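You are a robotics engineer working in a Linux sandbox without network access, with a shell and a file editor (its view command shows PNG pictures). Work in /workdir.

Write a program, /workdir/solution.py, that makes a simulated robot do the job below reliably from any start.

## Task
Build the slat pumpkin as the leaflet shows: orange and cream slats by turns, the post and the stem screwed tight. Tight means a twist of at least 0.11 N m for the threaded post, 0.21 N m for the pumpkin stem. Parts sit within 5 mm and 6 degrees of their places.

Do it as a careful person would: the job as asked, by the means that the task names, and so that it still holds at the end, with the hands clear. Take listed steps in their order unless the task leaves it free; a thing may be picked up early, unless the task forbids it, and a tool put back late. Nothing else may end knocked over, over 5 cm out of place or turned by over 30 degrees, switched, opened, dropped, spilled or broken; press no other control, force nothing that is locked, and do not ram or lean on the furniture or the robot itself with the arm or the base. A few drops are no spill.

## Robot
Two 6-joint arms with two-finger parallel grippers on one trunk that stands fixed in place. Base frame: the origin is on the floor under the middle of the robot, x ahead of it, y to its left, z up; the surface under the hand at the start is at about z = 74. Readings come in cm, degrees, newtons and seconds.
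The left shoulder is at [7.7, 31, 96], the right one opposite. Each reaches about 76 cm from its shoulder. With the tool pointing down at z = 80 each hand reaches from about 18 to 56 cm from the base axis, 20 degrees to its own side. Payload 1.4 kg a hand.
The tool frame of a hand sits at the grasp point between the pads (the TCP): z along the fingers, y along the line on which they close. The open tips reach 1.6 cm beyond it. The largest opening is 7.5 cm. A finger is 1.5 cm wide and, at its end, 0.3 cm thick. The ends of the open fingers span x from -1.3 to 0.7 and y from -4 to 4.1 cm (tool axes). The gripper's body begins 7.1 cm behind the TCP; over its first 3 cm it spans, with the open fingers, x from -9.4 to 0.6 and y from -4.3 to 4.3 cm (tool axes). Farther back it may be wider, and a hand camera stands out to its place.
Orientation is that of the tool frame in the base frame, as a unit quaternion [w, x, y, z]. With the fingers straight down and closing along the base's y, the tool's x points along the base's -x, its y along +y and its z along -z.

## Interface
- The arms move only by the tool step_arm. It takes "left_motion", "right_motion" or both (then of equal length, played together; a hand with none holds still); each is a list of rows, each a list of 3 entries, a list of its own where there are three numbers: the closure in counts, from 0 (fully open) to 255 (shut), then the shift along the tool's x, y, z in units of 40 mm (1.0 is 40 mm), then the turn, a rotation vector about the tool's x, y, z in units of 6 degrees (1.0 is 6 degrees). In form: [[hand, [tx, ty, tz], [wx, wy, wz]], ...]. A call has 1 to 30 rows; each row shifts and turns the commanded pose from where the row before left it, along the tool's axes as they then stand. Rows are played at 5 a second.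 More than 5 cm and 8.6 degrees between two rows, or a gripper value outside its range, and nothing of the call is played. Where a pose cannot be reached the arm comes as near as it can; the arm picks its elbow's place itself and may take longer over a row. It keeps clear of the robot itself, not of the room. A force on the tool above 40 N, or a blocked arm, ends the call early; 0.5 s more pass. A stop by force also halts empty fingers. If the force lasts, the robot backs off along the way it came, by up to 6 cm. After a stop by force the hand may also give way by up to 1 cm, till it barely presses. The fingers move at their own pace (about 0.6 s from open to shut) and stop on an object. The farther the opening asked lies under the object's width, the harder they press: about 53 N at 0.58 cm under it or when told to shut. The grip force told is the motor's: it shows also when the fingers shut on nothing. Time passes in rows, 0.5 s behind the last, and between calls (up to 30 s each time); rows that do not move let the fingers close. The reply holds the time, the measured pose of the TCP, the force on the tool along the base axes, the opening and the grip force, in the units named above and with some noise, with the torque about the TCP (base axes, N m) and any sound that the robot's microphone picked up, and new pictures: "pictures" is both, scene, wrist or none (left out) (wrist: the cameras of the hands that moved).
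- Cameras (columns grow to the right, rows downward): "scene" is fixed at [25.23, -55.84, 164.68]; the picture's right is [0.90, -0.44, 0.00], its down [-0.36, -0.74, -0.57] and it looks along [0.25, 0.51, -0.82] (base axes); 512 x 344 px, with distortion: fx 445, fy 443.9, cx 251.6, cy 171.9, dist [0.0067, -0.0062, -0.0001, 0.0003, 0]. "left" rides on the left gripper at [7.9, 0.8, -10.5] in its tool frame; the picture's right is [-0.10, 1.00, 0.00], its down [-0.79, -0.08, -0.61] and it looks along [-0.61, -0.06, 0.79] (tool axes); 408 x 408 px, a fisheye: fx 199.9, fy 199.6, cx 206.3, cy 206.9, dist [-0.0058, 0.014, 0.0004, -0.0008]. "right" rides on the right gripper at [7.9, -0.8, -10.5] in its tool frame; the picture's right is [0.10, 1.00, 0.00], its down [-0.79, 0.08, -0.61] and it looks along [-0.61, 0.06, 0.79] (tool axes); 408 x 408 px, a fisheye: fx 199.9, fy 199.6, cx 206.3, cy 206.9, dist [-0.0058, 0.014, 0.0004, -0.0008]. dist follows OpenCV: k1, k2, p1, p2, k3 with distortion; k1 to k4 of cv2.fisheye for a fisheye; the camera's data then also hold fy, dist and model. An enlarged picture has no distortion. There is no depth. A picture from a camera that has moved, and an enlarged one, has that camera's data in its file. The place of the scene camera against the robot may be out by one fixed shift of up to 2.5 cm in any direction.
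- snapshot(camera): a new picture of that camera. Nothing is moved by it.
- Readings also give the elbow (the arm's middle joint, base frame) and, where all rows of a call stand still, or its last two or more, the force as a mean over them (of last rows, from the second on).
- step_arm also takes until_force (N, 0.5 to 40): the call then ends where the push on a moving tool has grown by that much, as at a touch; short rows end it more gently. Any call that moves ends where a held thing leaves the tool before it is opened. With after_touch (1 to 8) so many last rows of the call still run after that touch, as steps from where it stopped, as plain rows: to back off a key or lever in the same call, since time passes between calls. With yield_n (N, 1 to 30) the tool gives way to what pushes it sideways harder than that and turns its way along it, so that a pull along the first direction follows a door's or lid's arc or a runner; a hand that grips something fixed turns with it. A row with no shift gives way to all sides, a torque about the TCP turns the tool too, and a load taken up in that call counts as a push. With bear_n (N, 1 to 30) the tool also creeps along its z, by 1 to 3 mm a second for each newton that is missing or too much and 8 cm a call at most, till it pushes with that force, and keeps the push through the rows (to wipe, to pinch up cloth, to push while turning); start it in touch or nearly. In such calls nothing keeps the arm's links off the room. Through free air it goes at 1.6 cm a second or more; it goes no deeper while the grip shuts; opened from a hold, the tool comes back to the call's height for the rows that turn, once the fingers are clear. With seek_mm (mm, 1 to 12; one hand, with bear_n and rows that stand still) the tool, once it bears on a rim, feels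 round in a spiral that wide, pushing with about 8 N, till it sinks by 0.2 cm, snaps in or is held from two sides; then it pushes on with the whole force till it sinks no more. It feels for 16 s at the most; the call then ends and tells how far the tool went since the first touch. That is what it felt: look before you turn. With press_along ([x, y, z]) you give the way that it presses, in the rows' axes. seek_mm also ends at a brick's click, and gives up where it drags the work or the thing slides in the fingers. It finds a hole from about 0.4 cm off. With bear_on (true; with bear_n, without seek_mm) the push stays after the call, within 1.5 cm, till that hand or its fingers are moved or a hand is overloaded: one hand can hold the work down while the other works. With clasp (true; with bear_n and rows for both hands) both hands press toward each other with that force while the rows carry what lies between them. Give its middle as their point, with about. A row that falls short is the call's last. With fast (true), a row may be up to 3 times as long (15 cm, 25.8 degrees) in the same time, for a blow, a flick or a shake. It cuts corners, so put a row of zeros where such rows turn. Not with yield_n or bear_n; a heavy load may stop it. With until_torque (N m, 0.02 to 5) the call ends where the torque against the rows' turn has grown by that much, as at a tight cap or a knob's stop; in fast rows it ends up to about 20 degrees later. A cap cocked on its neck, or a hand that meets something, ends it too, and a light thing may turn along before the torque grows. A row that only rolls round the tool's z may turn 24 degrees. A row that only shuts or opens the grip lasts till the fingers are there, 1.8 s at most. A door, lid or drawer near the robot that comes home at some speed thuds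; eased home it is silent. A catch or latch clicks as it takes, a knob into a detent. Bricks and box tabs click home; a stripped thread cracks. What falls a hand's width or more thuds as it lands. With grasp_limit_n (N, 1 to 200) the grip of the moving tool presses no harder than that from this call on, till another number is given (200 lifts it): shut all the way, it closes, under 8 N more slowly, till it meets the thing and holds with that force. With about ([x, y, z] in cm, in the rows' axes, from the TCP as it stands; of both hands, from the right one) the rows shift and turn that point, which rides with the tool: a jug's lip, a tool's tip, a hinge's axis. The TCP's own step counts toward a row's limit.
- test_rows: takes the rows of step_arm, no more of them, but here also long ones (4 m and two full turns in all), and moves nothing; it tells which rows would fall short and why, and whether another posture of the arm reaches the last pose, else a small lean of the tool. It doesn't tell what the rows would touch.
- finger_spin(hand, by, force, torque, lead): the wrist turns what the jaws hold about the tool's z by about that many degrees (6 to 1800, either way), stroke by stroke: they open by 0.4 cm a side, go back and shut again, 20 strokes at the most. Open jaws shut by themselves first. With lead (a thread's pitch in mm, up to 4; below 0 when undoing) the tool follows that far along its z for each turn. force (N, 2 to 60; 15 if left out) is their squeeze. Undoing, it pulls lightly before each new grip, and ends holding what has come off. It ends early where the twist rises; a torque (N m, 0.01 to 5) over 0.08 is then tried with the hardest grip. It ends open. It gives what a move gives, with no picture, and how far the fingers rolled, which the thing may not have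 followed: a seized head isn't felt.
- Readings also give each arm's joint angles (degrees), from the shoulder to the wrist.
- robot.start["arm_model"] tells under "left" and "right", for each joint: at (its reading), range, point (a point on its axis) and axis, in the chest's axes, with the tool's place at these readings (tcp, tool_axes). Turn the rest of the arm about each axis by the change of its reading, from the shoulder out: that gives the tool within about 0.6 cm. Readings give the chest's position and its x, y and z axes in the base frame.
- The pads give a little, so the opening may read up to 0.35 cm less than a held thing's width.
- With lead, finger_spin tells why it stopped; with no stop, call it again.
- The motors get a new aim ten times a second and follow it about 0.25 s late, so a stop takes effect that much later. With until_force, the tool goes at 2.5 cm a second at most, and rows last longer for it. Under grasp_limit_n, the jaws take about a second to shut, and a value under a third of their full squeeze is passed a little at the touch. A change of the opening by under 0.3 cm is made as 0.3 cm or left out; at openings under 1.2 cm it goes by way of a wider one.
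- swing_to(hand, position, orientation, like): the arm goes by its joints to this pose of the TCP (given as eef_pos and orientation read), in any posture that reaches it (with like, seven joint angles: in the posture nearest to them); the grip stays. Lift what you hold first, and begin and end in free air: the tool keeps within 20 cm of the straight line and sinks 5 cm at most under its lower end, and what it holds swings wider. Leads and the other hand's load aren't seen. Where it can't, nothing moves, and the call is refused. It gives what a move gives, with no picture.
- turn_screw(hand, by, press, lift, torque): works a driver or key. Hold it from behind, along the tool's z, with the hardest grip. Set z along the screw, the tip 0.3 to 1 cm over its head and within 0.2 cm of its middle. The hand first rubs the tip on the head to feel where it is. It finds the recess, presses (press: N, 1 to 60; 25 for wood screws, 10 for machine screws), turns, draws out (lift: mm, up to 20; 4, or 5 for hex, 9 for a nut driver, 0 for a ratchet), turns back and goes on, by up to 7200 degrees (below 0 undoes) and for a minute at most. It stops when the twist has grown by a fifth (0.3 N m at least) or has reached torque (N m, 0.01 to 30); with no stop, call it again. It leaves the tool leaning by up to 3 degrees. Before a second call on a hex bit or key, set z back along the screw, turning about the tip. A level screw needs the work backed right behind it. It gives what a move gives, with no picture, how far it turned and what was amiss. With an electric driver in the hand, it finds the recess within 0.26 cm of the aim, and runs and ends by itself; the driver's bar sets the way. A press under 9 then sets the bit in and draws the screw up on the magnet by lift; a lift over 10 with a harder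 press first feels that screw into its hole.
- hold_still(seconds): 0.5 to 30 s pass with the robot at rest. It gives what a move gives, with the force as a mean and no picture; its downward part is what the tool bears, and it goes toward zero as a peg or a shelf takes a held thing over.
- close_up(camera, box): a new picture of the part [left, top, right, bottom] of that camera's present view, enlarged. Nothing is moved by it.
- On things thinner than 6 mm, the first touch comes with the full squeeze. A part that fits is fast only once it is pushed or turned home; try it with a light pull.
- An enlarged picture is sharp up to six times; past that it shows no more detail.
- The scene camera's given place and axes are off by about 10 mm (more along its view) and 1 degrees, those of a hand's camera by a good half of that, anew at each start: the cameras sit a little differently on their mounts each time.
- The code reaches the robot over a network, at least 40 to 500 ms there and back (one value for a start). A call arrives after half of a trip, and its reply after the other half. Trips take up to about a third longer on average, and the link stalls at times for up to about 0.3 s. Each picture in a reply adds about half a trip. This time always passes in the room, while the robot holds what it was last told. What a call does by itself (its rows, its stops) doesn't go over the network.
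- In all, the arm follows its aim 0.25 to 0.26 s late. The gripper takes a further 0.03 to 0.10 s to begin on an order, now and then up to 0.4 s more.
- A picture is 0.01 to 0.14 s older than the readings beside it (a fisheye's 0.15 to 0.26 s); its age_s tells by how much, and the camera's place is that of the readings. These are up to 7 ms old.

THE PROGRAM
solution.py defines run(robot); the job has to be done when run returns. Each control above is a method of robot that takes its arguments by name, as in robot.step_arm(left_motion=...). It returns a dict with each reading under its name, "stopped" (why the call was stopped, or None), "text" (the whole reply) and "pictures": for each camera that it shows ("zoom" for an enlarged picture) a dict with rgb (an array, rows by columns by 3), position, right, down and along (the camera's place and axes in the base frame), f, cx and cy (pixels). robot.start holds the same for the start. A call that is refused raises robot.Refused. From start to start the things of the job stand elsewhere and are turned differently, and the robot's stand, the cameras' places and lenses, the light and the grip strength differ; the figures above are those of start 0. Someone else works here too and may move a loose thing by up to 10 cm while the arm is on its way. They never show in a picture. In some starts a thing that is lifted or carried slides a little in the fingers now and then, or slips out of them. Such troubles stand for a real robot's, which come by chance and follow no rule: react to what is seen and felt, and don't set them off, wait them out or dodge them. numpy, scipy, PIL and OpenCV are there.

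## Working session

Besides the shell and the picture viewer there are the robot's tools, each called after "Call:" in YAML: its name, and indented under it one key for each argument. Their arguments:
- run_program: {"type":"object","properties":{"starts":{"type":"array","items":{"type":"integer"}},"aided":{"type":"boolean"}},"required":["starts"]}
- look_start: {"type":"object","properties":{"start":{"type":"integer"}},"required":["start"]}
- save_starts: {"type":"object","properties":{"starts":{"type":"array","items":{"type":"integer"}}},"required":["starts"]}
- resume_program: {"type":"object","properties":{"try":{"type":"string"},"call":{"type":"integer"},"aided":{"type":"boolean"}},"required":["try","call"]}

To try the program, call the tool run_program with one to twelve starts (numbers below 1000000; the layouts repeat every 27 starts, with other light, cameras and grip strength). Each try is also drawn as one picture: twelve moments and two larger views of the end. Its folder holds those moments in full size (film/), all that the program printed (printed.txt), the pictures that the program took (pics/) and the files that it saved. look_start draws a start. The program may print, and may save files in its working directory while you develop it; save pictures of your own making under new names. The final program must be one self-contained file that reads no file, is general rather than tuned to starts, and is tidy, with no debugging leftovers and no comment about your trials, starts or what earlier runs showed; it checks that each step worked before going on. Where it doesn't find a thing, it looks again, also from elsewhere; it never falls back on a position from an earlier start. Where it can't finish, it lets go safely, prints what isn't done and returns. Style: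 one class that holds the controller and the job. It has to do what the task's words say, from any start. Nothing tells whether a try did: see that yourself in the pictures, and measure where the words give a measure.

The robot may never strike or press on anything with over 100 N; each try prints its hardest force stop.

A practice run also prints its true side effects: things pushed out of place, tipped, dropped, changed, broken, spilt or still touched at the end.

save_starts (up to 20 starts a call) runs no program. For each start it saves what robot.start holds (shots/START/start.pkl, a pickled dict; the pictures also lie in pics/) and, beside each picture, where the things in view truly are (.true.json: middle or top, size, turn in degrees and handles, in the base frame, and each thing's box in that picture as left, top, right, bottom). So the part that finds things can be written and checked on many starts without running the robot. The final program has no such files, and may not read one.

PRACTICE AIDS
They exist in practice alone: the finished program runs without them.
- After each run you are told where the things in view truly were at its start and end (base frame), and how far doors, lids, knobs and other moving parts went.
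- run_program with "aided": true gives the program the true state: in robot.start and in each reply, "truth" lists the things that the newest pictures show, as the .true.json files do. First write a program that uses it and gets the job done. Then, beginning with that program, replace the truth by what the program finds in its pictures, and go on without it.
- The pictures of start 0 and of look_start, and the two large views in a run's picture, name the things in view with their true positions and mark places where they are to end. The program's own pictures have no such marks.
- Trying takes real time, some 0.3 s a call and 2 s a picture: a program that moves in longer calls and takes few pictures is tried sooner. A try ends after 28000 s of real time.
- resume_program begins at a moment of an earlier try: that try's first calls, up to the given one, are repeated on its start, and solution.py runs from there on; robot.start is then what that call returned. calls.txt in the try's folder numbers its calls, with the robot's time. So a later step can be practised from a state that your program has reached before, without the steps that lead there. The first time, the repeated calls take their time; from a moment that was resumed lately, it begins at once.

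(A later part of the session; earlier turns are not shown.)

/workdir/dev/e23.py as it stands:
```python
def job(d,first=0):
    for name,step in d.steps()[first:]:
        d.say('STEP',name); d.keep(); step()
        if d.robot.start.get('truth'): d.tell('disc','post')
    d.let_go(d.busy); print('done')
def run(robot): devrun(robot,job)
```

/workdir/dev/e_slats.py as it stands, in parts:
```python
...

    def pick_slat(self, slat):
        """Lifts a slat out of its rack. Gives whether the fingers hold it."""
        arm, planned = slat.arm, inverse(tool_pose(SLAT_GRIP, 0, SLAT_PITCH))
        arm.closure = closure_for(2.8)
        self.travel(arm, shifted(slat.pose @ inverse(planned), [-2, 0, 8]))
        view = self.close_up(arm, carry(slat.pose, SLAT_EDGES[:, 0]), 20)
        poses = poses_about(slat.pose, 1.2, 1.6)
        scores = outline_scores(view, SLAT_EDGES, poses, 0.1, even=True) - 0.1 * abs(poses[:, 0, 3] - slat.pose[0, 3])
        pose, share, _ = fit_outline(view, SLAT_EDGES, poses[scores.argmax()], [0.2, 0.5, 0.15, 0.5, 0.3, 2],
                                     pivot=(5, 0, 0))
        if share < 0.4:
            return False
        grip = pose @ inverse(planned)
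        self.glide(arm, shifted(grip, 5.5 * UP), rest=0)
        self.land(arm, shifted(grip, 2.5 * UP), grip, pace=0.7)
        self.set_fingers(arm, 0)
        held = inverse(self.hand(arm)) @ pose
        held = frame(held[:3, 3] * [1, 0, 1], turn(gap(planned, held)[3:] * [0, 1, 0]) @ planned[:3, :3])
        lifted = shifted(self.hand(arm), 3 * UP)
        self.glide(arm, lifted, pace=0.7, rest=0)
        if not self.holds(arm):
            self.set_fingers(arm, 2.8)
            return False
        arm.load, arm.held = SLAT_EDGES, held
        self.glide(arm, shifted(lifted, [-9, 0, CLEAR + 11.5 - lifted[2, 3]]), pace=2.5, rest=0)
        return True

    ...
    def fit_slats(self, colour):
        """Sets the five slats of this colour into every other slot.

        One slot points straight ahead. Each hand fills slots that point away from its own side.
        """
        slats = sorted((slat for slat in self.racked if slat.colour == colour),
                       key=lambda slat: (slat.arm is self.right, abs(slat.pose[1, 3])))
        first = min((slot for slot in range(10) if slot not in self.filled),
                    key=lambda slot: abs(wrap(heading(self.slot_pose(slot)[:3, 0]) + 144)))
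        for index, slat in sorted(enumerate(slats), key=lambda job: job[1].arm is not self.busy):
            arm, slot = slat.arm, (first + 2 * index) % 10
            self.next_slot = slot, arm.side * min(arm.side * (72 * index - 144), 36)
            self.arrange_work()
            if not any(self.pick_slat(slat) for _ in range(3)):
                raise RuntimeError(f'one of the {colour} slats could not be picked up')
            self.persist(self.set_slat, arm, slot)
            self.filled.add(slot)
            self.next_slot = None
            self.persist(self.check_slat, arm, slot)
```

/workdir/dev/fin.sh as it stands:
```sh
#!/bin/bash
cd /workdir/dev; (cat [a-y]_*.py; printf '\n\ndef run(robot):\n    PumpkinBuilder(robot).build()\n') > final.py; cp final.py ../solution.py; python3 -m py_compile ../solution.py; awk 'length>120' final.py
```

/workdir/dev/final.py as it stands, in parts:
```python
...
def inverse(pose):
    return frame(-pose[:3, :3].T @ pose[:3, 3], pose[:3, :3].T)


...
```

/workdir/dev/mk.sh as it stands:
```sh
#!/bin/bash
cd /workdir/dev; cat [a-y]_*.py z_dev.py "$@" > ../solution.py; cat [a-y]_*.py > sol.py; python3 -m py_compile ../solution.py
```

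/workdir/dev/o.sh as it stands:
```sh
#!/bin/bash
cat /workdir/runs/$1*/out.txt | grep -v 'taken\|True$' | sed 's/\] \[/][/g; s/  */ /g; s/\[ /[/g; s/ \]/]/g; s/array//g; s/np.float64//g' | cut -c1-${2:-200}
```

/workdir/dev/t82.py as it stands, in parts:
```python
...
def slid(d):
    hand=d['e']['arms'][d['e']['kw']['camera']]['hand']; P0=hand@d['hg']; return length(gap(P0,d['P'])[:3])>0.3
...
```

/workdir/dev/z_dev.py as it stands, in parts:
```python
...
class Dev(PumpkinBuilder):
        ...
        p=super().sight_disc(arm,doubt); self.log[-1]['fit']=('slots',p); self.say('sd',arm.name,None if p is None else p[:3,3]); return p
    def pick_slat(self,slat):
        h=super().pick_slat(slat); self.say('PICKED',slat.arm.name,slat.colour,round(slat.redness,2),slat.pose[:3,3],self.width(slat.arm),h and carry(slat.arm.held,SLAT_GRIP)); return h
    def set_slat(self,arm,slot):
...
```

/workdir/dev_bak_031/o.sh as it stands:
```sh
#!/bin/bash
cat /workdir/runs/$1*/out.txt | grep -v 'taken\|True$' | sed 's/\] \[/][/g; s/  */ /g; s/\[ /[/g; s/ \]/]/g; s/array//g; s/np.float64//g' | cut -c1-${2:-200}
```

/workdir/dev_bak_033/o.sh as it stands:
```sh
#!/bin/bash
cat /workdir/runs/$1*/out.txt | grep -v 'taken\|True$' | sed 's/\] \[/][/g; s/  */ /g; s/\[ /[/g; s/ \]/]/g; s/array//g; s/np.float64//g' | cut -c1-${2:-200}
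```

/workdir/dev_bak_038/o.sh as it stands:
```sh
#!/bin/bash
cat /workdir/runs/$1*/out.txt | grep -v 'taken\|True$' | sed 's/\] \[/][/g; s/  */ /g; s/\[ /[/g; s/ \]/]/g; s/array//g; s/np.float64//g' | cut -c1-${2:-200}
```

```bash
cd /workdir/dev; ./fin.sh; mkdir -p ../dev_bak_045; cp [a-z]_*.py final.py ../dev_bak_045/; for s in 94 107 114 121 124 161 141 148 120 116; do echo "== $s fails $(./o.sh 045_start$s | grep -c 'INSERT .* False') pecks $(./o.sh 045_start$s | grep -c ' peck ')"; ./o.sh 045_start$s 130 | grep 'PULL\|GRIP\|FINDWORK\| > \|None\|DRAG False' ; ./o.sh 045_start$s 200 | grep 'held True tab' | sed 's/.*tab //' | tr -d '[]' | awk -v s=$s '{if ($3<-0.6||$4<-5||$4>5) printf "slid(%s %s %s) ", $1,$3,$4}'; done
```

```text
== 94 fails 2 pecks 4
[80 135] GRIP post left -14 32 1.74 [0.17 -0. -0.04]
[712 1148] PULL [67.71 -6.84 73.71] 90 right 20.6 44.0 [2.6 -4.7 0.] 10.4 0.0
[723 1174] PULL [68.92 -6.39 73.78] 46 right 36.1 38.0 [-3.2 -3.4 -0.] 20.6 1.0
[749 1223] GRIP cap right 46 34 5.2 [-0.09 0. -0.12]
[780 1270] GRIP stem left -23 42 2.59 [-0.37 -0. -0.25]
slid(2.28 -2.11 -10.8) slid(2.06 -1.82 -8.9) slid(1.95 -1.61 -9.1) slid(0.72 -0.62 -3.5) == 107 fails 0 pecks 3
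[79 157] GRIP post left -4 28 1.76 [-0.02 0. -0.04]
[599 1162] top None
[632 1219] PULL [66.34 -1.76 74.31] 93 left -27.8 50.0 [2.3 4.8 0.] -12.2 0.0
[650 1268] PULL [67.47 -1.84 74.41] 123 left -45.1 44.0 [-2.6 3.9 -0.] -27.4 1.0
[680 1342] GRIP cap left -43 40 5.26 [-0.27 0. -0.16]
[703 1384] part stem None
[705 1387] part stem None
[705 1387] GRIP stem left -14 28 7.48 False
[718 1410] GRIP stem left -20 40 2.62 [0.29 -0. 0.1]
== 114 fails 2 pecks 5
[78 131] GRIP post left -15 36 1.75 [0. 0. -0.36]
[673 1073] PULL [72. -35.48 73.72] 133 right -4.7 40.0 [-1.3 5.2 0.] 19.3 0.0
[684 1099] PULL [72.27 -35.36 73.61] 159 right -14.4 34.0 [-4.4 1.7 -0.] -4.6 1.0
[709 1146] GRIP cap right -20 30 5.28 [-0.06 0. -0.15]
[738 1189] GRIP stem right 23 38 2.61 [0.13 0. -0.]
slid(0.8 -0.54 -5.1) slid(1.62 -0.71 -9.0) slid(0.5 -0.61 -3.4) == 121 fails 0 pecks 4
[81 145] GRIP post left -14 32 1.76 [-0.32 0. -0.38]
[646 1107] PULL [67.71 -6.65 73.74] 90 right 20.7 44.0 [2.6 -4.7 0.] 10.6 0.0
[657 1134] PULL [68.98 -6.16 73.81] 47 right 36.7 38.0 [-3.2 -3.5 -0.] 20.7 1.0
[682 1185] GRIP cap right 41 34 5.22 [-0.08 0. -0.29]
[712 1236] GRIP stem left -23 42 2.59 [0.29 0. -0.1]
== 124 fails 0 pecks 4
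[78 156] GRIP post left -5 32 1.76 [-0.34 0. -0.45]
[635 1205] PULL [65.28 -4.51 73.77] 70 right 23.3 40.0 [0.8 -5.3 0.] 1.5 0.0
[646 1233] PULL [65.83 -5.12 73.61] 33 right 28.7 32.0 [-4. -2.5 -0.] 22.6 1.0
[671 1287] GRIP cap right 38 30 5.26 [-0.14 0. -0.22]
[701 1342] GRIP stem left -13 18 2.59 [0.04 -0. -0.06]
== 161 fails 3 pecks 4
[78 127] GRIP post left -4 28 1.77 [0.2 -0. 0.03]
[718 1123] PULL [66. -1.76 74.17] 94 left -27.9 48.0 [2.3 4.9 0.] -12.1 0.0
[732 1160] PULL [67.11 -1.89 74.1] 127 left -42.6 42.0 [-2.9 3.7 -0.] -27.6 1.0
[760 1220] GRIP cap left -38 40 5.28 [-0.2 0. -0.13]
[789 1263] GRIP stem left -14 30 2.61 [0.05 0. -0.04]
== 141 fails 0 pecks 8
[79 145] GRIP post left -15 36 1.78 [-0.27 0. -0.34]
[655 1158] PULL [71.94 -35.43 73.72] 134 right -4.7 38.0 [-1.4 5.2 0.] 19.5 0.0
[667 1186] PULL [72.27 -35.31 73.71] 157 right -15.3 34.0 [-4.3 1.8 -0.] -4.6 1.0
[692 1237] GRIP cap right -20 30 5.25 [0.01 0. -0.31]
[721 1286] GRIP stem right 23 38 2.59 [-0.13 0. -0.31]
== 148 fails 0 pecks 3
[77 139] GRIP post left -14 32 1.76 [-0.08 0. -0.2]
[620 1071] PULL [67.73 -6.91 73.7] 90 right 20.5 44.0 [2.6 -4.7 0.] 10.4 0.0
[632 1100] PULL [69.06 -6.63 73.74] 49 right 37.7 38.0 [-3.1 -3.6 -0.] 20.3 1.0
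[657 1150] GRIP cap right 50 36 5.24 [-0.21 0. -0.19]
[687 1202] GRIP stem left -22 42 2.59 [-0.23 0. -0.14]
== 120 fails 0 pecks 8
[80 154] GRIP post left -5 28 1.76 [0.12 0. -0.04]
[652 1199] PULL [63.22 -3.76 73.72] 116 left -50.5 38.0 [-2.1 4.2 -0.] -30.5 1.0
[680 1268] GRIP cap left -61 34 5.27 [-0.28 0. -0.03]
[712 1323] GRIP stem left -15 28 2.61 [-0.04 0. 0.09]
slid(2.39 -0.8 -13.4) == 116 fails 1 pecks 3
[81 166] GRIP post left -5 30 1.76 [-0.32 -0. -0.44]
[673 1311] PULL [66.89 -24.63 73.72] 98 right 5.0 36.0 [3.8 0.3 0.] 5.0 0.0
[694 1365] GRIP cap right 70 26 5.26 [-0.24 0. -0.19]
[723 1418] GRIP stem right 30 24 2.8 [-0.69 -0. -0.66]
slid(1.13 -0.58 -6.0) 
```

```bash
cd /workdir/dev; python3 - <<'E'
s=open('e_slats.py').read()
s=s.replace('''    def pick_slat(self, slat):
        """Lifts a slat out of its rack. Gives whether the fingers hold it."""''','''    def pick_slat(self, slat, aside):
        """Lifts a slat out of its rack, after a look from so far aside. Gives whether the fingers hold it."""''')
s=s.replace("inverse(planned), [-2, 0, 8]))","inverse(planned), [-2, aside, 8]))")
s=s.replace("any(self.pick_slat(slat) for _ in range(3))","any(self.pick_slat(slat, aside) for aside in (0, 1.5, -1.5, 0))")
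open('e_slats.py','w').write(s)
s=open('z_dev.py').read()
s=s.replace('''    def pick_slat(self,slat):
        h=super().pick_slat(slat);''','''    def pick_slat(self,slat,aside):
        h=super().pick_slat(slat,aside);''')
open('z_dev.py','w').write(s)
E
grep -n "pick_slat" [a-z]_*.py; ./fin.sh; ./mk.sh e23.py; python3 -m pyflakes final.py 2>&1 | head
```

```text
e_slats.py:25:    def pick_slat(self, slat, aside):
e_slats.py:185:            if not any(self.pick_slat(slat, aside) for aside in (0, 1.5, -1.5, 0)):
z_dev.py:92:    def pick_slat(self,slat,aside):
z_dev.py:93:        h=super().pick_slat(slat,aside); self.say('PICKED',slat.arm.name,slat.colour,round(slat.redness,2),slat.pose[:3,3],self.width(slat.arm),h and carry(slat.arm.held,SLAT_GRIP)); return h
python3.13: No module named pyflakes
```

Call:
run_program:
  starts: [115,117,118,119,122,123,125,126,127,128]

```text
start 115: the program ran to its end; ended at 1432 s after 870 calls; force stops 0; side effects: none; picture: runs/046_start115/film.png
truly, at the start (base frame, cm): slotted disc middle [48.0, 3.5, 75.8], turned 101.0 degrees; orange pumpkin slat middle [50.5, 38.7, 81.7], turned 0.0 degrees; cream pumpkin slat middle [50.5, 34.6, 81.7], turned 0.0 degrees; orange pumpkin slat middle [50.5, -16.4, 81.7], turned 0.0 degrees; cream pumpkin slat middle [50.5, 26.4, 81.7], turned 0.0 degrees; orange pumpkin slat middle [50.5, 30.5, 81.7], turned 0.0 degrees; cream pumpkin slat middle [50.5, -12.3, 81.7], turned 0.0 degrees; orange pumpkin slat middle [50.5, 22.3, 81.7], turned 0.0 degrees; cream pumpkin slat middle [50.5, -28.7, 81.7], turned 0.0 degrees; orange pumpkin slat middle [50.5, -24.6, 81.7], turned 0.0 degrees; cream pumpkin slat middle [50.5, -20.5, 81.7], turned 0.0 degrees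; leaf cap middle [48.9, -39.4, 75.1], turned 0.0 degrees; threaded post middle [62.5, 25.0, 82.2], turned -90.0 degrees; pumpkin stem middle [56.1, 17.5, 76.4], turned 84.0 degrees; cone pick middle [22.5, -61.5, 78.1], turned -90.0 degrees; rose pick middle [30.8, -61.4, 77.0], turned -90.0 degrees
truly, at the end (base frame, cm): slotted disc middle [28.5, 0.9, 75.8], turned 120.0 degrees; orange pumpkin slat middle [31.1, -3.6, 82.1], turned -59.0 degrees; cream pumpkin slat middle [23.4, -0.2, 82.1], turned -168.0 degrees; orange pumpkin slat middle [33.6, 2.0, 82.1], turned 13.0 degrees; cream pumpkin slat middle [25.9, 5.4, 82.1], turned 121.0 degrees; orange pumpkin slat middle [25.0, -3.0, 82.1], turned -131.0 degrees; cream pumpkin slat middle [28.0, -4.3, 82.1], turned -95.0 degrees; orange pumpkin slat middle [23.7, 3.0, 82.1], turned 157.0 degrees; cream pumpkin slat middle [32.0, 4.8, 82.1], turned 48.0 degrees; orange pumpkin slat middle [29.0, 6.0, 82.1], turned 84.0 degrees; cream pumpkin slat middle [33.3, -1.2, 82.1], turned -23.0 degrees; leaf cap middle [28.6, 0.9, 89.5], turned -25.0 degrees; threaded post middle [28.5, 0.9, 84.1], turned -64.0 degrees; pumpkin stem middle [28.5, 0.9, 93.0], turned -14.0 degrees; cone pick middle [22.5, -61.5, 78.1], turned -90.0 degrees; rose pick middle [30.8, -61.4, 77.0], turned -90.0 degrees
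done

start 117: the program ran to its end; ended at 1627 s after 862 calls; force stops 0; side effects: none; picture: runs/046_start117/film.png
truly, at the start (base frame, cm): slotted disc middle [42.0, -5.7, 75.8], turned -83.0 degrees; orange pumpkin slat middle [50.5, 33.7, 81.7], turned 0.0 degrees; cream pumpkin slat middle [50.5, 29.6, 81.7], turned 0.0 degrees; orange pumpkin slat middle [50.5, -21.4, 81.7], turned 0.0 degrees; cream pumpkin slat middle [50.5, 21.4, 81.7], turned 0.0 degrees; orange pumpkin slat middle [50.5, 25.5, 81.7], turned 0.0 degrees; cream pumpkin slat middle [50.5, -17.3, 81.7], turned 0.0 degrees; orange pumpkin slat middle [50.5, 17.3, 81.7], turned 0.0 degrees; cream pumpkin slat middle [50.5, -33.7, 81.7], turned 0.0 degrees; orange pumpkin slat middle [50.5, -29.6, 81.7], turned 0.0 degrees; cream pumpkin slat middle [50.5, -25.5, 81.7], turned 0.0 degrees; leaf cap middle [56.9, -4.8, 75.1], turned 92.0 degrees; threaded post middle [62.5, 20.0, 82.2], turned -90.0 degrees; pumpkin stem middle [50.7, 8.2, 76.4], turned -65.0 degrees; bow tie joiner middle [45.5, 46.9, 75.6], turned -90.0 degrees; cone pick middle [22.5, -66.5, 78.1], turned -90.0 degrees
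truly, at the end (base frame, cm): slotted disc middle [28.7, 1.0, 75.8], turned 169.0 degrees; orange pumpkin slat middle [32.3, -2.8, 82.1], turned -46.0 degrees; cream pumpkin slat middle [24.0, -1.3, 82.1], turned -154.0 degrees; orange pumpkin slat middle [33.4, 3.2, 82.1], turned 26.0 degrees; cream pumpkin slat middle [25.1, 4.7, 82.1], turned 134.0 degrees; orange pumpkin slat middle [26.2, -3.6, 82.1], turned -118.0 degrees; cream pumpkin slat middle [29.4, -4.2, 82.1], turned -82.0 degrees; orange pumpkin slat middle [23.6, 1.9, 82.1], turned 170.0 degrees; cream pumpkin slat middle [31.2, 5.5, 82.1], turned 62.0 degrees; orange pumpkin slat middle [28.0, 6.1, 82.1], turned 98.0 degrees; cream pumpkin slat middle [33.9, 0.0, 82.1], turned -10.0 degrees; leaf cap middle [28.7, 0.9, 89.5], turned -11.0 degrees; threaded post middle [28.7, 1.0, 84.1], turned 175.0 degrees; pumpkin stem middle [28.7, 0.9, 93.0], turned -142.0 degrees; bow tie joiner middle [45.5, 46.9, 75.6], turned -90.0 degrees; bow tie joiner middle [45.5, 53.3, 75.6], turned -90.0 degrees
done

start 118: the program ran to its end; ended at 1551 s after 931 calls; force stops 0; side effects: none; picture: runs/046_start118/film.png
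truly, at the start (base frame, cm): slotted disc middle [43.2, 3.3, 75.8], turned 175.0 degrees; orange pumpkin slat middle [50.5, 33.7, 81.7], turned 0.0 degrees; cream pumpkin slat middle [50.5, 29.6, 81.7], turned 0.0 degrees; orange pumpkin slat middle [50.5, -21.4, 81.7], turned 0.0 degrees; cream pumpkin slat middle [50.5, 21.4, 81.7], turned 0.0 degrees; orange pumpkin slat middle [50.5, 25.5, 81.7], turned 0.0 degrees; cream pumpkin slat middle [50.5, -17.3, 81.7], turned 0.0 degrees; orange pumpkin slat middle [50.5, 17.3, 81.7], turned 0.0 degrees; cream pumpkin slat middle [50.5, -33.7, 81.7], turned 0.0 degrees; orange pumpkin slat middle [50.5, -29.6, 81.7], turned 0.0 degrees; cream pumpkin slat middle [50.5, -25.5, 81.7], turned 0.0 degrees; leaf cap middle [64.4, -15.5, 75.1], turned -34.0 degrees; threaded post middle [62.5, 20.0, 82.2], turned -90.0 degrees; pumpkin stem middle [56.8, 12.2, 76.4], turned 107.0 degrees; cone pick middle [22.5, -66.5, 78.1], turned -90.0 degrees; rose pick middle [30.8, -66.4, 77.0], turned -90.0 degrees
truly, at the end (base frame, cm): slotted disc middle [28.5, 1.0, 75.8], turned -157.0 degrees; orange pumpkin slat middle [31.9, -3.0, 82.1], turned -49.0 degrees; cream pumpkin slat middle [23.7, -1.0, 82.1], turned -157.0 degrees; orange pumpkin slat middle [33.3, 3.0, 82.1], turned 23.0 degrees; cream pumpkin slat middle [25.1, 4.9, 82.1], turned 131.0 degrees; orange pumpkin slat middle [25.8, -3.5, 82.1], turned -121.0 degrees; cream pumpkin slat middle [28.9, -4.2, 82.1], turned -85.0 degrees; orange pumpkin slat middle [23.4, 2.2, 82.1], turned 167.0 degrees; cream pumpkin slat middle [31.2, 5.4, 82.1], turned 59.0 degrees; orange pumpkin slat middle [28.1, 6.2, 82.1], turned 95.0 degrees; cream pumpkin slat middle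 [33.6, -0.2, 82.1], turned -13.0 degrees; leaf cap middle [28.5, 1.0, 89.5], turned -49.0 degrees; threaded post middle [28.5, 1.0, 84.1], turned -66.0 degrees; pumpkin stem middle [28.5, 1.0, 93.0], turned 18.0 degrees; bow tie joiner middle [45.5, 46.9, 75.6], turned -90.0 degrees; bow tie joiner middle [45.5, 53.3, 75.6], turned -90.0 degrees
done

start 119: the program ran to its end; ended at 1403 s after 858 calls; force stops 0; side effects: none; picture: runs/046_start119/film.png
truly, at the start (base frame, cm): slotted disc middle [52.4, 6.2, 75.8], turned 12.0 degrees; orange pumpkin slat middle [50.5, 38.7, 81.7], turned 0.0 degrees; cream pumpkin slat middle [50.5, 34.6, 81.7], turned 0.0 degrees; orange pumpkin slat middle [50.5, -16.4, 81.7], turned 0.0 degrees; cream pumpkin slat middle [50.5, 26.4, 81.7], turned 0.0 degrees; orange pumpkin slat middle [50.5, 30.5, 81.7], turned 0.0 degrees; cream pumpkin slat middle [50.5, -12.3, 81.7], turned 0.0 degrees; orange pumpkin slat middle [50.5, 22.3, 81.7], turned 0.0 degrees; cream pumpkin slat middle [50.5, -28.7, 81.7], turned 0.0 degrees; orange pumpkin slat middle [50.5, -24.6, 81.7], turned 0.0 degrees; cream pumpkin slat middle [50.5, -20.5, 81.7], turned 0.0 degrees; leaf cap middle [63.1, -25.8, 75.1], turned -96.0 degrees; threaded post middle [62.5, 25.0, 82.2], turned -90.0 degrees; pumpkin stem middle [67.9, 17.3, 76.4], turned -155.0 degrees; cone pick middle [22.5, -61.5, 78.1], turned -90.0 degrees; rose pick middle [30.8, -61.4, 77.0], turned -90.0 degrees
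truly, at the end (base frame, cm): slotted disc middle [28.5, 1.2, 75.8], turned 21.0 degrees; orange pumpkin slat middle [31.8, -2.9, 82.1], turned -51.0 degrees; cream pumpkin slat middle [23.6, -0.7, 82.1], turned -159.0 degrees; orange pumpkin slat middle [33.3, 3.1, 82.1], turned 22.0 degrees; cream pumpkin slat middle [25.2, 5.2, 82.1], turned 130.0 degrees; orange pumpkin slat middle [25.6, -3.2, 82.1], turned -123.0 degrees; cream pumpkin slat middle [28.8, -4.0, 82.1], turned -86.0 degrees; orange pumpkin slat middle [23.4, 2.5, 82.1], turned 166.0 degrees; cream pumpkin slat middle [31.3, 5.5, 82.1], turned 57.0 degrees; orange pumpkin slat middle [28.2, 6.4, 82.1], turned 94.0 degrees; cream pumpkin slat middle [33.5, -0.1, 82.1], turned -14.0 degrees; leaf cap middle [28.5, 1.2, 89.5], turned 163.0 degrees; threaded post middle [28.5, 1.2, 84.1], turned -76.0 degrees; pumpkin stem middle [28.5, 1.2, 93.0], turned 111.0 degrees; cone pick middle [22.5, -61.5, 78.1], turned -90.0 degrees; rose pick middle [30.8, -61.4, 77.0], turned -90.0 degrees
done

start 122: the program ran to its end; ended at 1354 s after 842 calls; force stops 0; side effects: none; picture: runs/046_start122/film.png
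truly, at the start (base frame, cm): slotted disc middle [47.8, 2.8, 75.8], turned 150.0 degrees; orange pumpkin slat middle [50.5, 33.7, 81.7], turned 0.0 degrees; cream pumpkin slat middle [50.5, 29.6, 81.7], turned 0.0 degrees; orange pumpkin slat middle [50.5, -21.4, 81.7], turned 0.0 degrees; cream pumpkin slat middle [50.5, 21.4, 81.7], turned 0.0 degrees; orange pumpkin slat middle [50.5, 25.5, 81.7], turned 0.0 degrees; cream pumpkin slat middle [50.5, -17.3, 81.7], turned 0.0 degrees; orange pumpkin slat middle [50.5, 17.3, 81.7], turned 0.0 degrees; cream pumpkin slat middle [50.5, -33.7, 81.7], turned 0.0 degrees; orange pumpkin slat middle [50.5, -29.6, 81.7], turned 0.0 degrees; cream pumpkin slat middle [50.5, -25.5, 81.7], turned 0.0 degrees; leaf cap middle [64.9, -25.2, 75.1], turned -125.0 degrees; threaded post middle [62.5, 20.0, 82.2], turned -90.0 degrees; pumpkin stem middle [61.4, 3.0, 76.4], turned 11.0 degrees; cone pick middle [22.5, -66.5, 78.1], turned -90.0 degrees; rose pick middle [30.8, -66.4, 77.0], turned -90.0 degrees
truly, at the end (base frame, cm): slotted disc middle [29.0, 0.9, 75.8], turned 156.0 degrees; orange pumpkin slat middle [26.3, 5.4, 82.1], turned 120.0 degrees; cream pumpkin slat middle [34.1, 2.0, 82.1], turned 12.0 degrees; orange pumpkin slat middle [23.9, -0.2, 82.1], turned -167.0 degrees; cream pumpkin slat middle [31.6, -3.6, 82.1], turned -59.0 degrees; orange pumpkin slat middle [32.5, 4.8, 82.1], turned 49.0 degrees; cream pumpkin slat middle [29.5, 6.1, 82.1], turned 85.0 degrees; orange pumpkin slat middle [33.8, -1.2, 82.1], turned -24.0 degrees; cream pumpkin slat middle [25.5, -3.0, 82.1], turned -132.0 degrees; orange pumpkin slat middle [28.5, -4.3, 82.1], turned -96.0 degrees; cream pumpkin slat middle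 [24.2, 3.0, 82.1], turned 157.0 degrees; leaf cap middle [29.0, 0.9, 89.5], turned -25.0 degrees; threaded post middle [29.0, 0.9, 84.1], turned -72.0 degrees; pumpkin stem middle [29.0, 0.9, 93.0], turned 107.0 degrees; bow tie joiner middle [45.5, 46.9, 75.6], turned -90.0 degrees; bow tie joiner middle [45.5, 53.3, 75.6], turned -90.0 degrees
done

start 123: the program ran to its end; ended at 1428 s after 877 calls; force stops 0; side effects: none; picture: runs/046_start123/film.png
truly, at the start (base frame, cm): slotted disc middle [53.7, -7.7, 75.8], turned 84.0 degrees; orange pumpkin slat middle [50.5, 28.7, 81.7], turned 0.0 degrees; cream pumpkin slat middle [50.5, 24.6, 81.7], turned 0.0 degrees; orange pumpkin slat middle [50.5, -26.4, 81.7], turned 0.0 degrees; cream pumpkin slat middle [50.5, 16.4, 81.7], turned 0.0 degrees; orange pumpkin slat middle [50.5, 20.5, 81.7], turned 0.0 degrees; cream pumpkin slat middle [50.5, -22.3, 81.7], turned 0.0 degrees; orange pumpkin slat middle [50.5, 12.3, 81.7], turned 0.0 degrees; cream pumpkin slat middle [50.5, -38.7, 81.7], turned 0.0 degrees; orange pumpkin slat middle [50.5, -34.6, 81.7], turned 0.0 degrees; cream pumpkin slat middle [50.5, -30.5, 81.7], turned 0.0 degrees; leaf cap middle [63.6, -28.1, 75.1], turned 55.0 degrees; threaded post middle [62.5, 15.0, 82.2], turned -90.0 degrees; pumpkin stem middle [56.7, 5.4, 76.4], turned 34.0 degrees; bow tie joiner middle [45.5, 41.9, 75.6], turned -90.0 degrees; bow tie joiner middle [45.5, 48.3, 75.6], turned -90.0 degrees
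truly, at the end (base frame, cm): slotted disc middle [28.4, 1.3, 75.8], turned 100.0 degrees; orange pumpkin slat middle [32.1, -2.3, 82.1], turned -44.0 degrees; cream pumpkin slat middle [23.8, -1.2, 82.1], turned -152.0 degrees; orange pumpkin slat middle [33.0, 3.7, 82.1], turned 28.0 degrees; cream pumpkin slat middle [24.6, 4.9, 82.1], turned 136.0 degrees; orange pumpkin slat middle [26.1, -3.4, 82.1], turned -116.0 degrees; cream pumpkin slat middle [29.3, -3.8, 82.1], turned -79.0 degrees; orange pumpkin slat middle [23.2, 2.0, 82.1], turned 172.0 degrees; cream pumpkin slat middle [30.6, 5.9, 82.1], turned 64.0 degrees; orange pumpkin slat middle [27.5, 6.4, 82.1], turned 100.0 degrees; cream pumpkin slat middle [33.5, 0.5, 82.1], turned -8.0 degrees; leaf cap middle [28.4, 1.3, 89.5], turned -9.0 degrees; threaded post middle [28.4, 1.3, 84.1], turned -58.0 degrees; pumpkin stem middle [28.4, 1.3, 93.0], turned -44.0 degrees; bow tie joiner middle [45.5, 41.9, 75.6], turned -90.0 degrees; bow tie joiner middle [45.5, 48.3, 75.6], turned -90.0 degrees
done

start 125: the program ran to its end; ended at 1636 s after 895 calls; force stops 0; side effects: none; picture: runs/046_start125/film.png
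truly, at the start (base frame, cm): slotted disc middle [55.1, 4.9, 75.8], turned 91.0 degrees; orange pumpkin slat middle [50.5, 38.7, 81.7], turned 0.0 degrees; cream pumpkin slat middle [50.5, 34.6, 81.7], turned 0.0 degrees; orange pumpkin slat middle [50.5, -16.4, 81.7], turned 0.0 degrees; cream pumpkin slat middle [50.5, 26.4, 81.7], turned 0.0 degrees; orange pumpkin slat middle [50.5, 30.5, 81.7], turned 0.0 degrees; cream pumpkin slat middle [50.5, -12.3, 81.7], turned 0.0 degrees; orange pumpkin slat middle [50.5, 22.3, 81.7], turned 0.0 degrees; cream pumpkin slat middle [50.5, -28.7, 81.7], turned 0.0 degrees; orange pumpkin slat middle [50.5, -24.6, 81.7], turned 0.0 degrees; cream pumpkin slat middle [50.5, -20.5, 81.7], turned 0.0 degrees; leaf cap middle [63.3, -22.3, 75.1], turned 100.0 degrees; threaded post middle [62.5, 25.0, 82.2], turned -90.0 degrees; pumpkin stem middle [55.9, 17.9, 76.4], turned 76.0 degrees; cone pick middle [22.5, -61.5, 78.1], turned -90.0 degrees; rose pick middle [30.8, -61.4, 77.0], turned -90.0 degrees
truly, at the end (base frame, cm): slotted disc middle [28.6, 0.6, 75.8], turned -116.0 degrees; orange pumpkin slat middle [26.4, -4.1, 82.1], turned -115.0 degrees; cream pumpkin slat middle [24.0, -1.9, 82.1], turned -152.0 degrees; orange pumpkin slat middle [32.4, -3.1, 82.1], turned -43.0 degrees; cream pumpkin slat middle [24.9, 4.2, 82.1], turned 136.0 degrees; orange pumpkin slat middle [23.5, 1.3, 82.1], turned 172.0 degrees; cream pumpkin slat middle [29.6, -4.6, 82.1], turned -79.0 degrees; orange pumpkin slat middle [27.7, 5.7, 82.1], turned 100.0 degrees; cream pumpkin slat middle [30.9, 5.3, 82.1], turned 64.0 degrees; orange pumpkin slat middle [33.2, 3.0, 82.1], turned 28.0 degrees; cream pumpkin slat middle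 [33.8, -0.2, 82.1], turned -8.0 degrees; leaf cap middle [28.6, 0.6, 89.5], turned 135.0 degrees; threaded post middle [28.6, 0.6, 84.1], turned 72.0 degrees; pumpkin stem middle [28.6, 0.6, 93.0], turned -2.0 degrees; cone pick middle [22.5, -61.5, 78.1], turned -90.0 degrees; rose pick middle [30.8, -61.4, 77.0], turned -90.0 degrees
done

start 126: the program ran to its end; ended at 1511 s after 861 calls; force stops 0; side effects: none; picture: runs/046_start126/film.png
truly, at the start (base frame, cm): slotted disc middle [45.8, 3.8, 75.8], turned 55.0 degrees; orange pumpkin slat middle [50.5, 38.7, 81.7], turned 0.0 degrees; cream pumpkin slat middle [50.5, 34.6, 81.7], turned 0.0 degrees; orange pumpkin slat middle [50.5, -16.4, 81.7], turned 0.0 degrees; cream pumpkin slat middle [50.5, 26.4, 81.7], turned 0.0 degrees; orange pumpkin slat middle [50.5, 30.5, 81.7], turned 0.0 degrees; cream pumpkin slat middle [50.5, -12.3, 81.7], turned 0.0 degrees; orange pumpkin slat middle [50.5, 22.3, 81.7], turned 0.0 degrees; cream pumpkin slat middle [50.5, -28.7, 81.7], turned 0.0 degrees; orange pumpkin slat middle [50.5, -24.6, 81.7], turned 0.0 degrees; cream pumpkin slat middle [50.5, -20.5, 81.7], turned 0.0 degrees; leaf cap middle [63.8, -17.7, 75.1], turned -46.0 degrees; threaded post middle [62.5, 25.0, 82.2], turned -90.0 degrees; pumpkin stem middle [63.1, 4.0, 76.4], turned -26.0 degrees; cone pick middle [22.5, -61.5, 78.1], turned -90.0 degrees; bow tie joiner middle [45.5, 51.9, 75.6], turned -90.0 degrees
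truly, at the end (base frame, cm): slotted disc middle [28.7, 1.1, 75.8], turned -117.0 degrees; orange pumpkin slat middle [26.4, -3.6, 82.1], turned -116.0 degrees; cream pumpkin slat middle [24.1, -1.4, 82.1], turned -152.0 degrees; orange pumpkin slat middle [32.4, -2.6, 82.1], turned -44.0 degrees; cream pumpkin slat middle [25.0, 4.7, 82.1], turned 136.0 degrees; orange pumpkin slat middle [23.6, 1.8, 82.1], turned 172.0 degrees; cream pumpkin slat middle [29.6, -4.1, 82.1], turned -79.0 degrees; orange pumpkin slat middle [27.8, 6.2, 82.1], turned 100.0 degrees; cream pumpkin slat middle [31.0, 5.7, 82.1], turned 63.0 degrees; orange pumpkin slat middle [33.3, 3.5, 82.1], turned 28.0 degrees; cream pumpkin slat middle [33.9, 0.3, 82.1], turned -8.0 degrees; leaf cap middle [28.7, 1.1, 89.5], turned -45.0 degrees; threaded post middle [28.7, 1.1, 84.1], turned 107.0 degrees; pumpkin stem middle [28.7, 1.1, 93.0], turned -105.0 degrees; cone pick middle [22.5, -61.5, 78.1], turned -90.0 degrees; rose pick middle [30.8, -61.4, 77.0], turned -90.0 degrees
done

start 127: the program ran to its end; ended at 1455 s after 885 calls; force stops 0; side effects: none; picture: runs/046_start127/film.png
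truly, at the start (base frame, cm): slotted disc middle [47.9, 5.2, 75.8], turned -93.0 degrees; orange pumpkin slat middle [50.5, 38.7, 81.7], turned 0.0 degrees; cream pumpkin slat middle [50.5, 34.6, 81.7], turned 0.0 degrees; orange pumpkin slat middle [50.5, -16.4, 81.7], turned 0.0 degrees; cream pumpkin slat middle [50.5, 26.4, 81.7], turned 0.0 degrees; orange pumpkin slat middle [50.5, 30.5, 81.7], turned 0.0 degrees; cream pumpkin slat middle [50.5, -12.3, 81.7], turned 0.0 degrees; orange pumpkin slat middle [50.5, 22.3, 81.7], turned 0.0 degrees; cream pumpkin slat middle [50.5, -28.7, 81.7], turned 0.0 degrees; orange pumpkin slat middle [50.5, -24.6, 81.7], turned 0.0 degrees; cream pumpkin slat middle [50.5, -20.5, 81.7], turned 0.0 degrees; leaf cap middle [63.9, -8.2, 75.1], turned -10.0 degrees; threaded post middle [62.5, 25.0, 82.2], turned -90.0 degrees; pumpkin stem middle [68.3, 4.5, 76.4], turned -168.0 degrees; cone pick middle [22.5, -61.5, 78.1], turned -90.0 degrees; rose pick middle [30.8, -61.4, 77.0], turned -90.0 degrees
truly, at the end (base frame, cm): slotted disc middle [28.7, 1.4, 75.8], turned -83.0 degrees; orange pumpkin slat middle [32.3, -2.4, 82.1], turned -47.0 degrees; cream pumpkin slat middle [24.0, -0.8, 82.1], turned -154.0 degrees; orange pumpkin slat middle [33.4, 3.6, 82.1], turned 26.0 degrees; cream pumpkin slat middle [25.1, 5.2, 82.1], turned 134.0 degrees; orange pumpkin slat middle [26.2, -3.2, 82.1], turned -119.0 degrees; cream pumpkin slat middle [29.4, -3.8, 82.1], turned -82.0 degrees; orange pumpkin slat middle [23.6, 2.4, 82.1], turned 169.0 degrees; cream pumpkin slat middle [31.2, 6.0, 82.1], turned 61.0 degrees; orange pumpkin slat middle [28.0, 6.5, 82.1], turned 98.0 degrees; cream pumpkin slat middle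 [33.9, 0.4, 82.1], turned -11.0 degrees; leaf cap middle [28.7, 1.4, 89.5], turned -47.0 degrees; threaded post middle [28.7, 1.4, 84.1], turned -72.0 degrees; pumpkin stem middle [28.7, 1.4, 93.0], turned 112.0 degrees; cone pick middle [22.5, -61.5, 78.1], turned -90.0 degrees; rose pick middle [30.8, -61.4, 77.0], turned -90.0 degrees
done

start 128: the program ran to its end; ended at 1644 s after 851 calls; force stops 0; side effects: none; picture: runs/046_start128/film.png
truly, at the start (base frame, cm): slotted disc middle [49.7, 3.0, 75.8], turned -65.0 degrees; orange pumpkin slat middle [50.5, 38.7, 81.7], turned 0.0 degrees; cream pumpkin slat middle [50.5, 34.6, 81.7], turned 0.0 degrees; orange pumpkin slat middle [50.5, -16.4, 81.7], turned 0.0 degrees; cream pumpkin slat middle [50.5, 26.4, 81.7], turned 0.0 degrees; orange pumpkin slat middle [50.5, 30.5, 81.7], turned 0.0 degrees; cream pumpkin slat middle [50.5, -12.3, 81.7], turned 0.0 degrees; orange pumpkin slat middle [50.5, 22.3, 81.7], turned 0.0 degrees; cream pumpkin slat middle [50.5, -28.7, 81.7], turned 0.0 degrees; orange pumpkin slat middle [50.5, -24.6, 81.7], turned 0.0 degrees; cream pumpkin slat middle [50.5, -20.5, 81.7], turned 0.0 degrees; leaf cap middle [69.0, -24.7, 75.1], turned 14.0 degrees; threaded post middle [62.5, 25.0, 82.2], turned -90.0 degrees; pumpkin stem middle [66.1, 18.8, 76.4], turned -159.0 degrees; cone pick middle [22.5, -61.5, 78.1], turned -90.0 degrees; rose pick middle [30.8, -61.4, 77.0], turned -90.0 degrees
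truly, at the end (base frame, cm): slotted disc middle [28.5, 0.7, 75.8], turned 125.0 degrees; orange pumpkin slat middle [25.5, 5.0, 82.1], turned 125.0 degrees; cream pumpkin slat middle [33.5, 2.3, 82.1], turned 18.0 degrees; orange pumpkin slat middle [23.6, -0.8, 82.1], turned -162.0 degrees; cream pumpkin slat middle [31.6, -3.5, 82.1], turned -54.0 degrees; orange pumpkin slat middle [31.6, 4.9, 82.1], turned 54.0 degrees; cream pumpkin slat middle [28.5, 6.0, 82.1], turned 90.0 degrees; orange pumpkin slat middle [33.5, -0.9, 82.1], turned -18.0 degrees; cream pumpkin slat middle [25.4, -3.4, 82.1], turned -127.0 degrees; orange pumpkin slat middle [28.5, -4.5, 82.1], turned -91.0 degrees; cream pumpkin slat middle [23.5, 2.4, 82.1], turned 161.0 degrees; leaf cap middle [28.5, 0.8, 89.5], turned 126.0 degrees; threaded post middle [28.5, 0.7, 84.1], turned 109.0 degrees; pumpkin stem middle [28.5, 0.7, 93.0], turned -81.0 degrees; cone pick middle [22.5, -61.5, 78.1], turned -90.0 degrees; rose pick middle [30.8, -61.4, 77.0], turned -90.0 degrees
done
```

```bash
cd /workdir/dev; cat > rv.sh <<'E'
#!/bin/bash
for d in /workdir/runs/$1_start*; do r=$(basename $d); echo "== $r fails $(./o.sh $r | grep -c 'INSERT .* False') pecks $(./o.sh $r | grep -c ' peck ') last twists: $(./o.sh $r | grep 'twist\|STEP' | grep -B1 'STEP the orange' | head -1 | cut -d' ' -f4-7) / $(./o.sh $r | grep 'twist' | tail -1 | cut -d' ' -f4-7) n $(./o.sh $r | grep -c twist)"; ./o.sh $r 130 | grep 'FINDWORK\| > \|None\|DRAG False\|GRIP.*False\|PICKED.*False' ; ./o.sh $r 200 | grep 'held True tab' | sed 's/.*tab //' | tr -d '[]' | awk '{if ($3<-0.8||$4<-7||$4>5) {printf "slid(%s %s %s) ", $1,$3,$4; n++}} END {if (n) print ""}'; done
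E
chmod +x rv.sh; ./rv.sh 046; ./o.sh 046_start119 | grep twist; cat ../runs/046_start119/printed.txt | head
```

```text
== 046_start115 fails 0 pecks 3 last twists: 2.6 [0.31 0.34 0.3][28.54 / 2.6 [0.38 0.38 0.37][28.62 n 21
== 046_start117 fails 0 pecks 3 last twists: 2.6 [0.34 0.33 0.24][28.65 / 2.6 [0.41 0.42 0.4][28.74 n 20
[658 1207] GRIP cap right 71 32 7.5 False
== 046_start118 fails 3 pecks 6 last twists: 1.6 [0.2 0.26 0.33][29.05 / 2.6 [0.39 0.43 0.43][28.51 n 19
== 046_start119 fails 0 pecks 4 last twists: 1.6 [0.36 0.27 0.3][28.93 / 2.6 [0.43 0.45 0.43][28.46 n 19
== 046_start122 fails 0 pecks 6 last twists: 1.6 [0.22 0.26 0.34][28.82 / 1.6 [0.28 0.35 0.35][28.79 n 19
== 046_start123 fails 1 pecks 4 last twists: 1.6 [0.24 0.29 0.27][28.84 / 2.6 [0.46 0.49 0.5][28.5 n 19
== 046_start125 fails 1 pecks 3 last twists: 1.6 [0.23 0.25 0.37][28.83 / 2.6 [0.41 0.38 0.45][28.61 n 20
[719 1283] part stem None
[721 1286] part stem None
[721 1286] GRIP stem left -13 16 7.5 False
slid(1.69 -1.01 -9.7) slid(1.07 -0.95 -5.6) 
== 046_start126 fails 0 pecks 5 last twists: 2.6 [0.34 0.33 0.39][28.85 / 2.6 [0.47 0.44 0.48][28.74 n 20
== 046_start127 fails 2 pecks 4 last twists: 1.6 [0.26 0.22 0.23][28.79 / 2.6 [0.44 0.39 0.42][28.74 n 19
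slid(3.36 -1.27 -18.0) 
== 046_start128 fails 1 pecks 6 last twists: 1.6 [0.24 0.24 0.25][28.97 / 1.6 [0.34 0.41 0.37][28.61 n 18
[104 186] twist 0.6 [0.1 0.05 0.05][30.9 -1.05] z 89.18 1.77
[118 211] twist 0.6 [0.04 0.05 0.02][30.65 -1.43] z 89.31 1.77
[132 236] twist 0.6 [0.03 0.09 0.05][30.36 -1.64] z 89.12 1.77
[146 262] twist 0.6 [0.06 0.09 0.03][30.5 -1.54] z 89.05 1.77
[160 287] twist 0.6 [0.04 0.08 0.1][30.22 -1.23] z 89.13 1.77
[174 313] twist 0.6 [0.06 0.03 0.07][30.03 -1.39] z 89.17 1.77
[188 338] twist 0.6 [0.04 0.06 0.06][29.83 -1.29] z 89.07 1.77
[202 364] twist 0.6 [0.06 0.14 0.17][29.34 -0.89] z 88.95 1.77
[216 390] twist 1.6 [0.36 0.27 0.3][28.93 -0.09] z 89.06 1.77
[722 1150] twist 0.6 [0.01 0.06 0.05][29.3 -0.38] z 94.48 2.67
[736 1177] twist 0.6 [0.02 0.07 0.07][29.21 -0.3] z 94.37 2.64
[750 1203] twist 0.6 [0.05 0.06 0.06][29.15 -0.31] z 94.38 2.64
[764 1229] twist 0.6 [0.03 0.09 0.05][29.12 -0.24] z 94.4 2.61
[778 1255] twist 0.6 [0.1 0.07 0.09][29.04 -0.31] z 94.36 2.61
[792 1281] twist 0.6 [0.05 0.1 0.08][29.24 -0.23] z 94.31 2.61
[806 1307] twist 0.6 [0.06 0.05 0.07][29.16 -0.4] z 94.47 2.58
[820 1333] twist 0.6 [0.11 0.26 0.25][29. 0.06] z 94.31 2.58
[834 1359] twist 1.6 [0.32 0.31 0.31][29.07 0.68] z 94.26 2.58
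[848 1387] twist 2.6 [0.43 0.45 0.43][28.46 0.95] z 94.23 2.58
done
```

```bash
python3 -c "
import random; random.seed(5)
print([27*random.randrange(100,37000)+l for l in (21,22,23,24,25,0,1,3,9,13)])"
```

```text
[454701, 637114, 940595, 54024, 826630, 443367, 94447, 280236, 203022, 660568]
```

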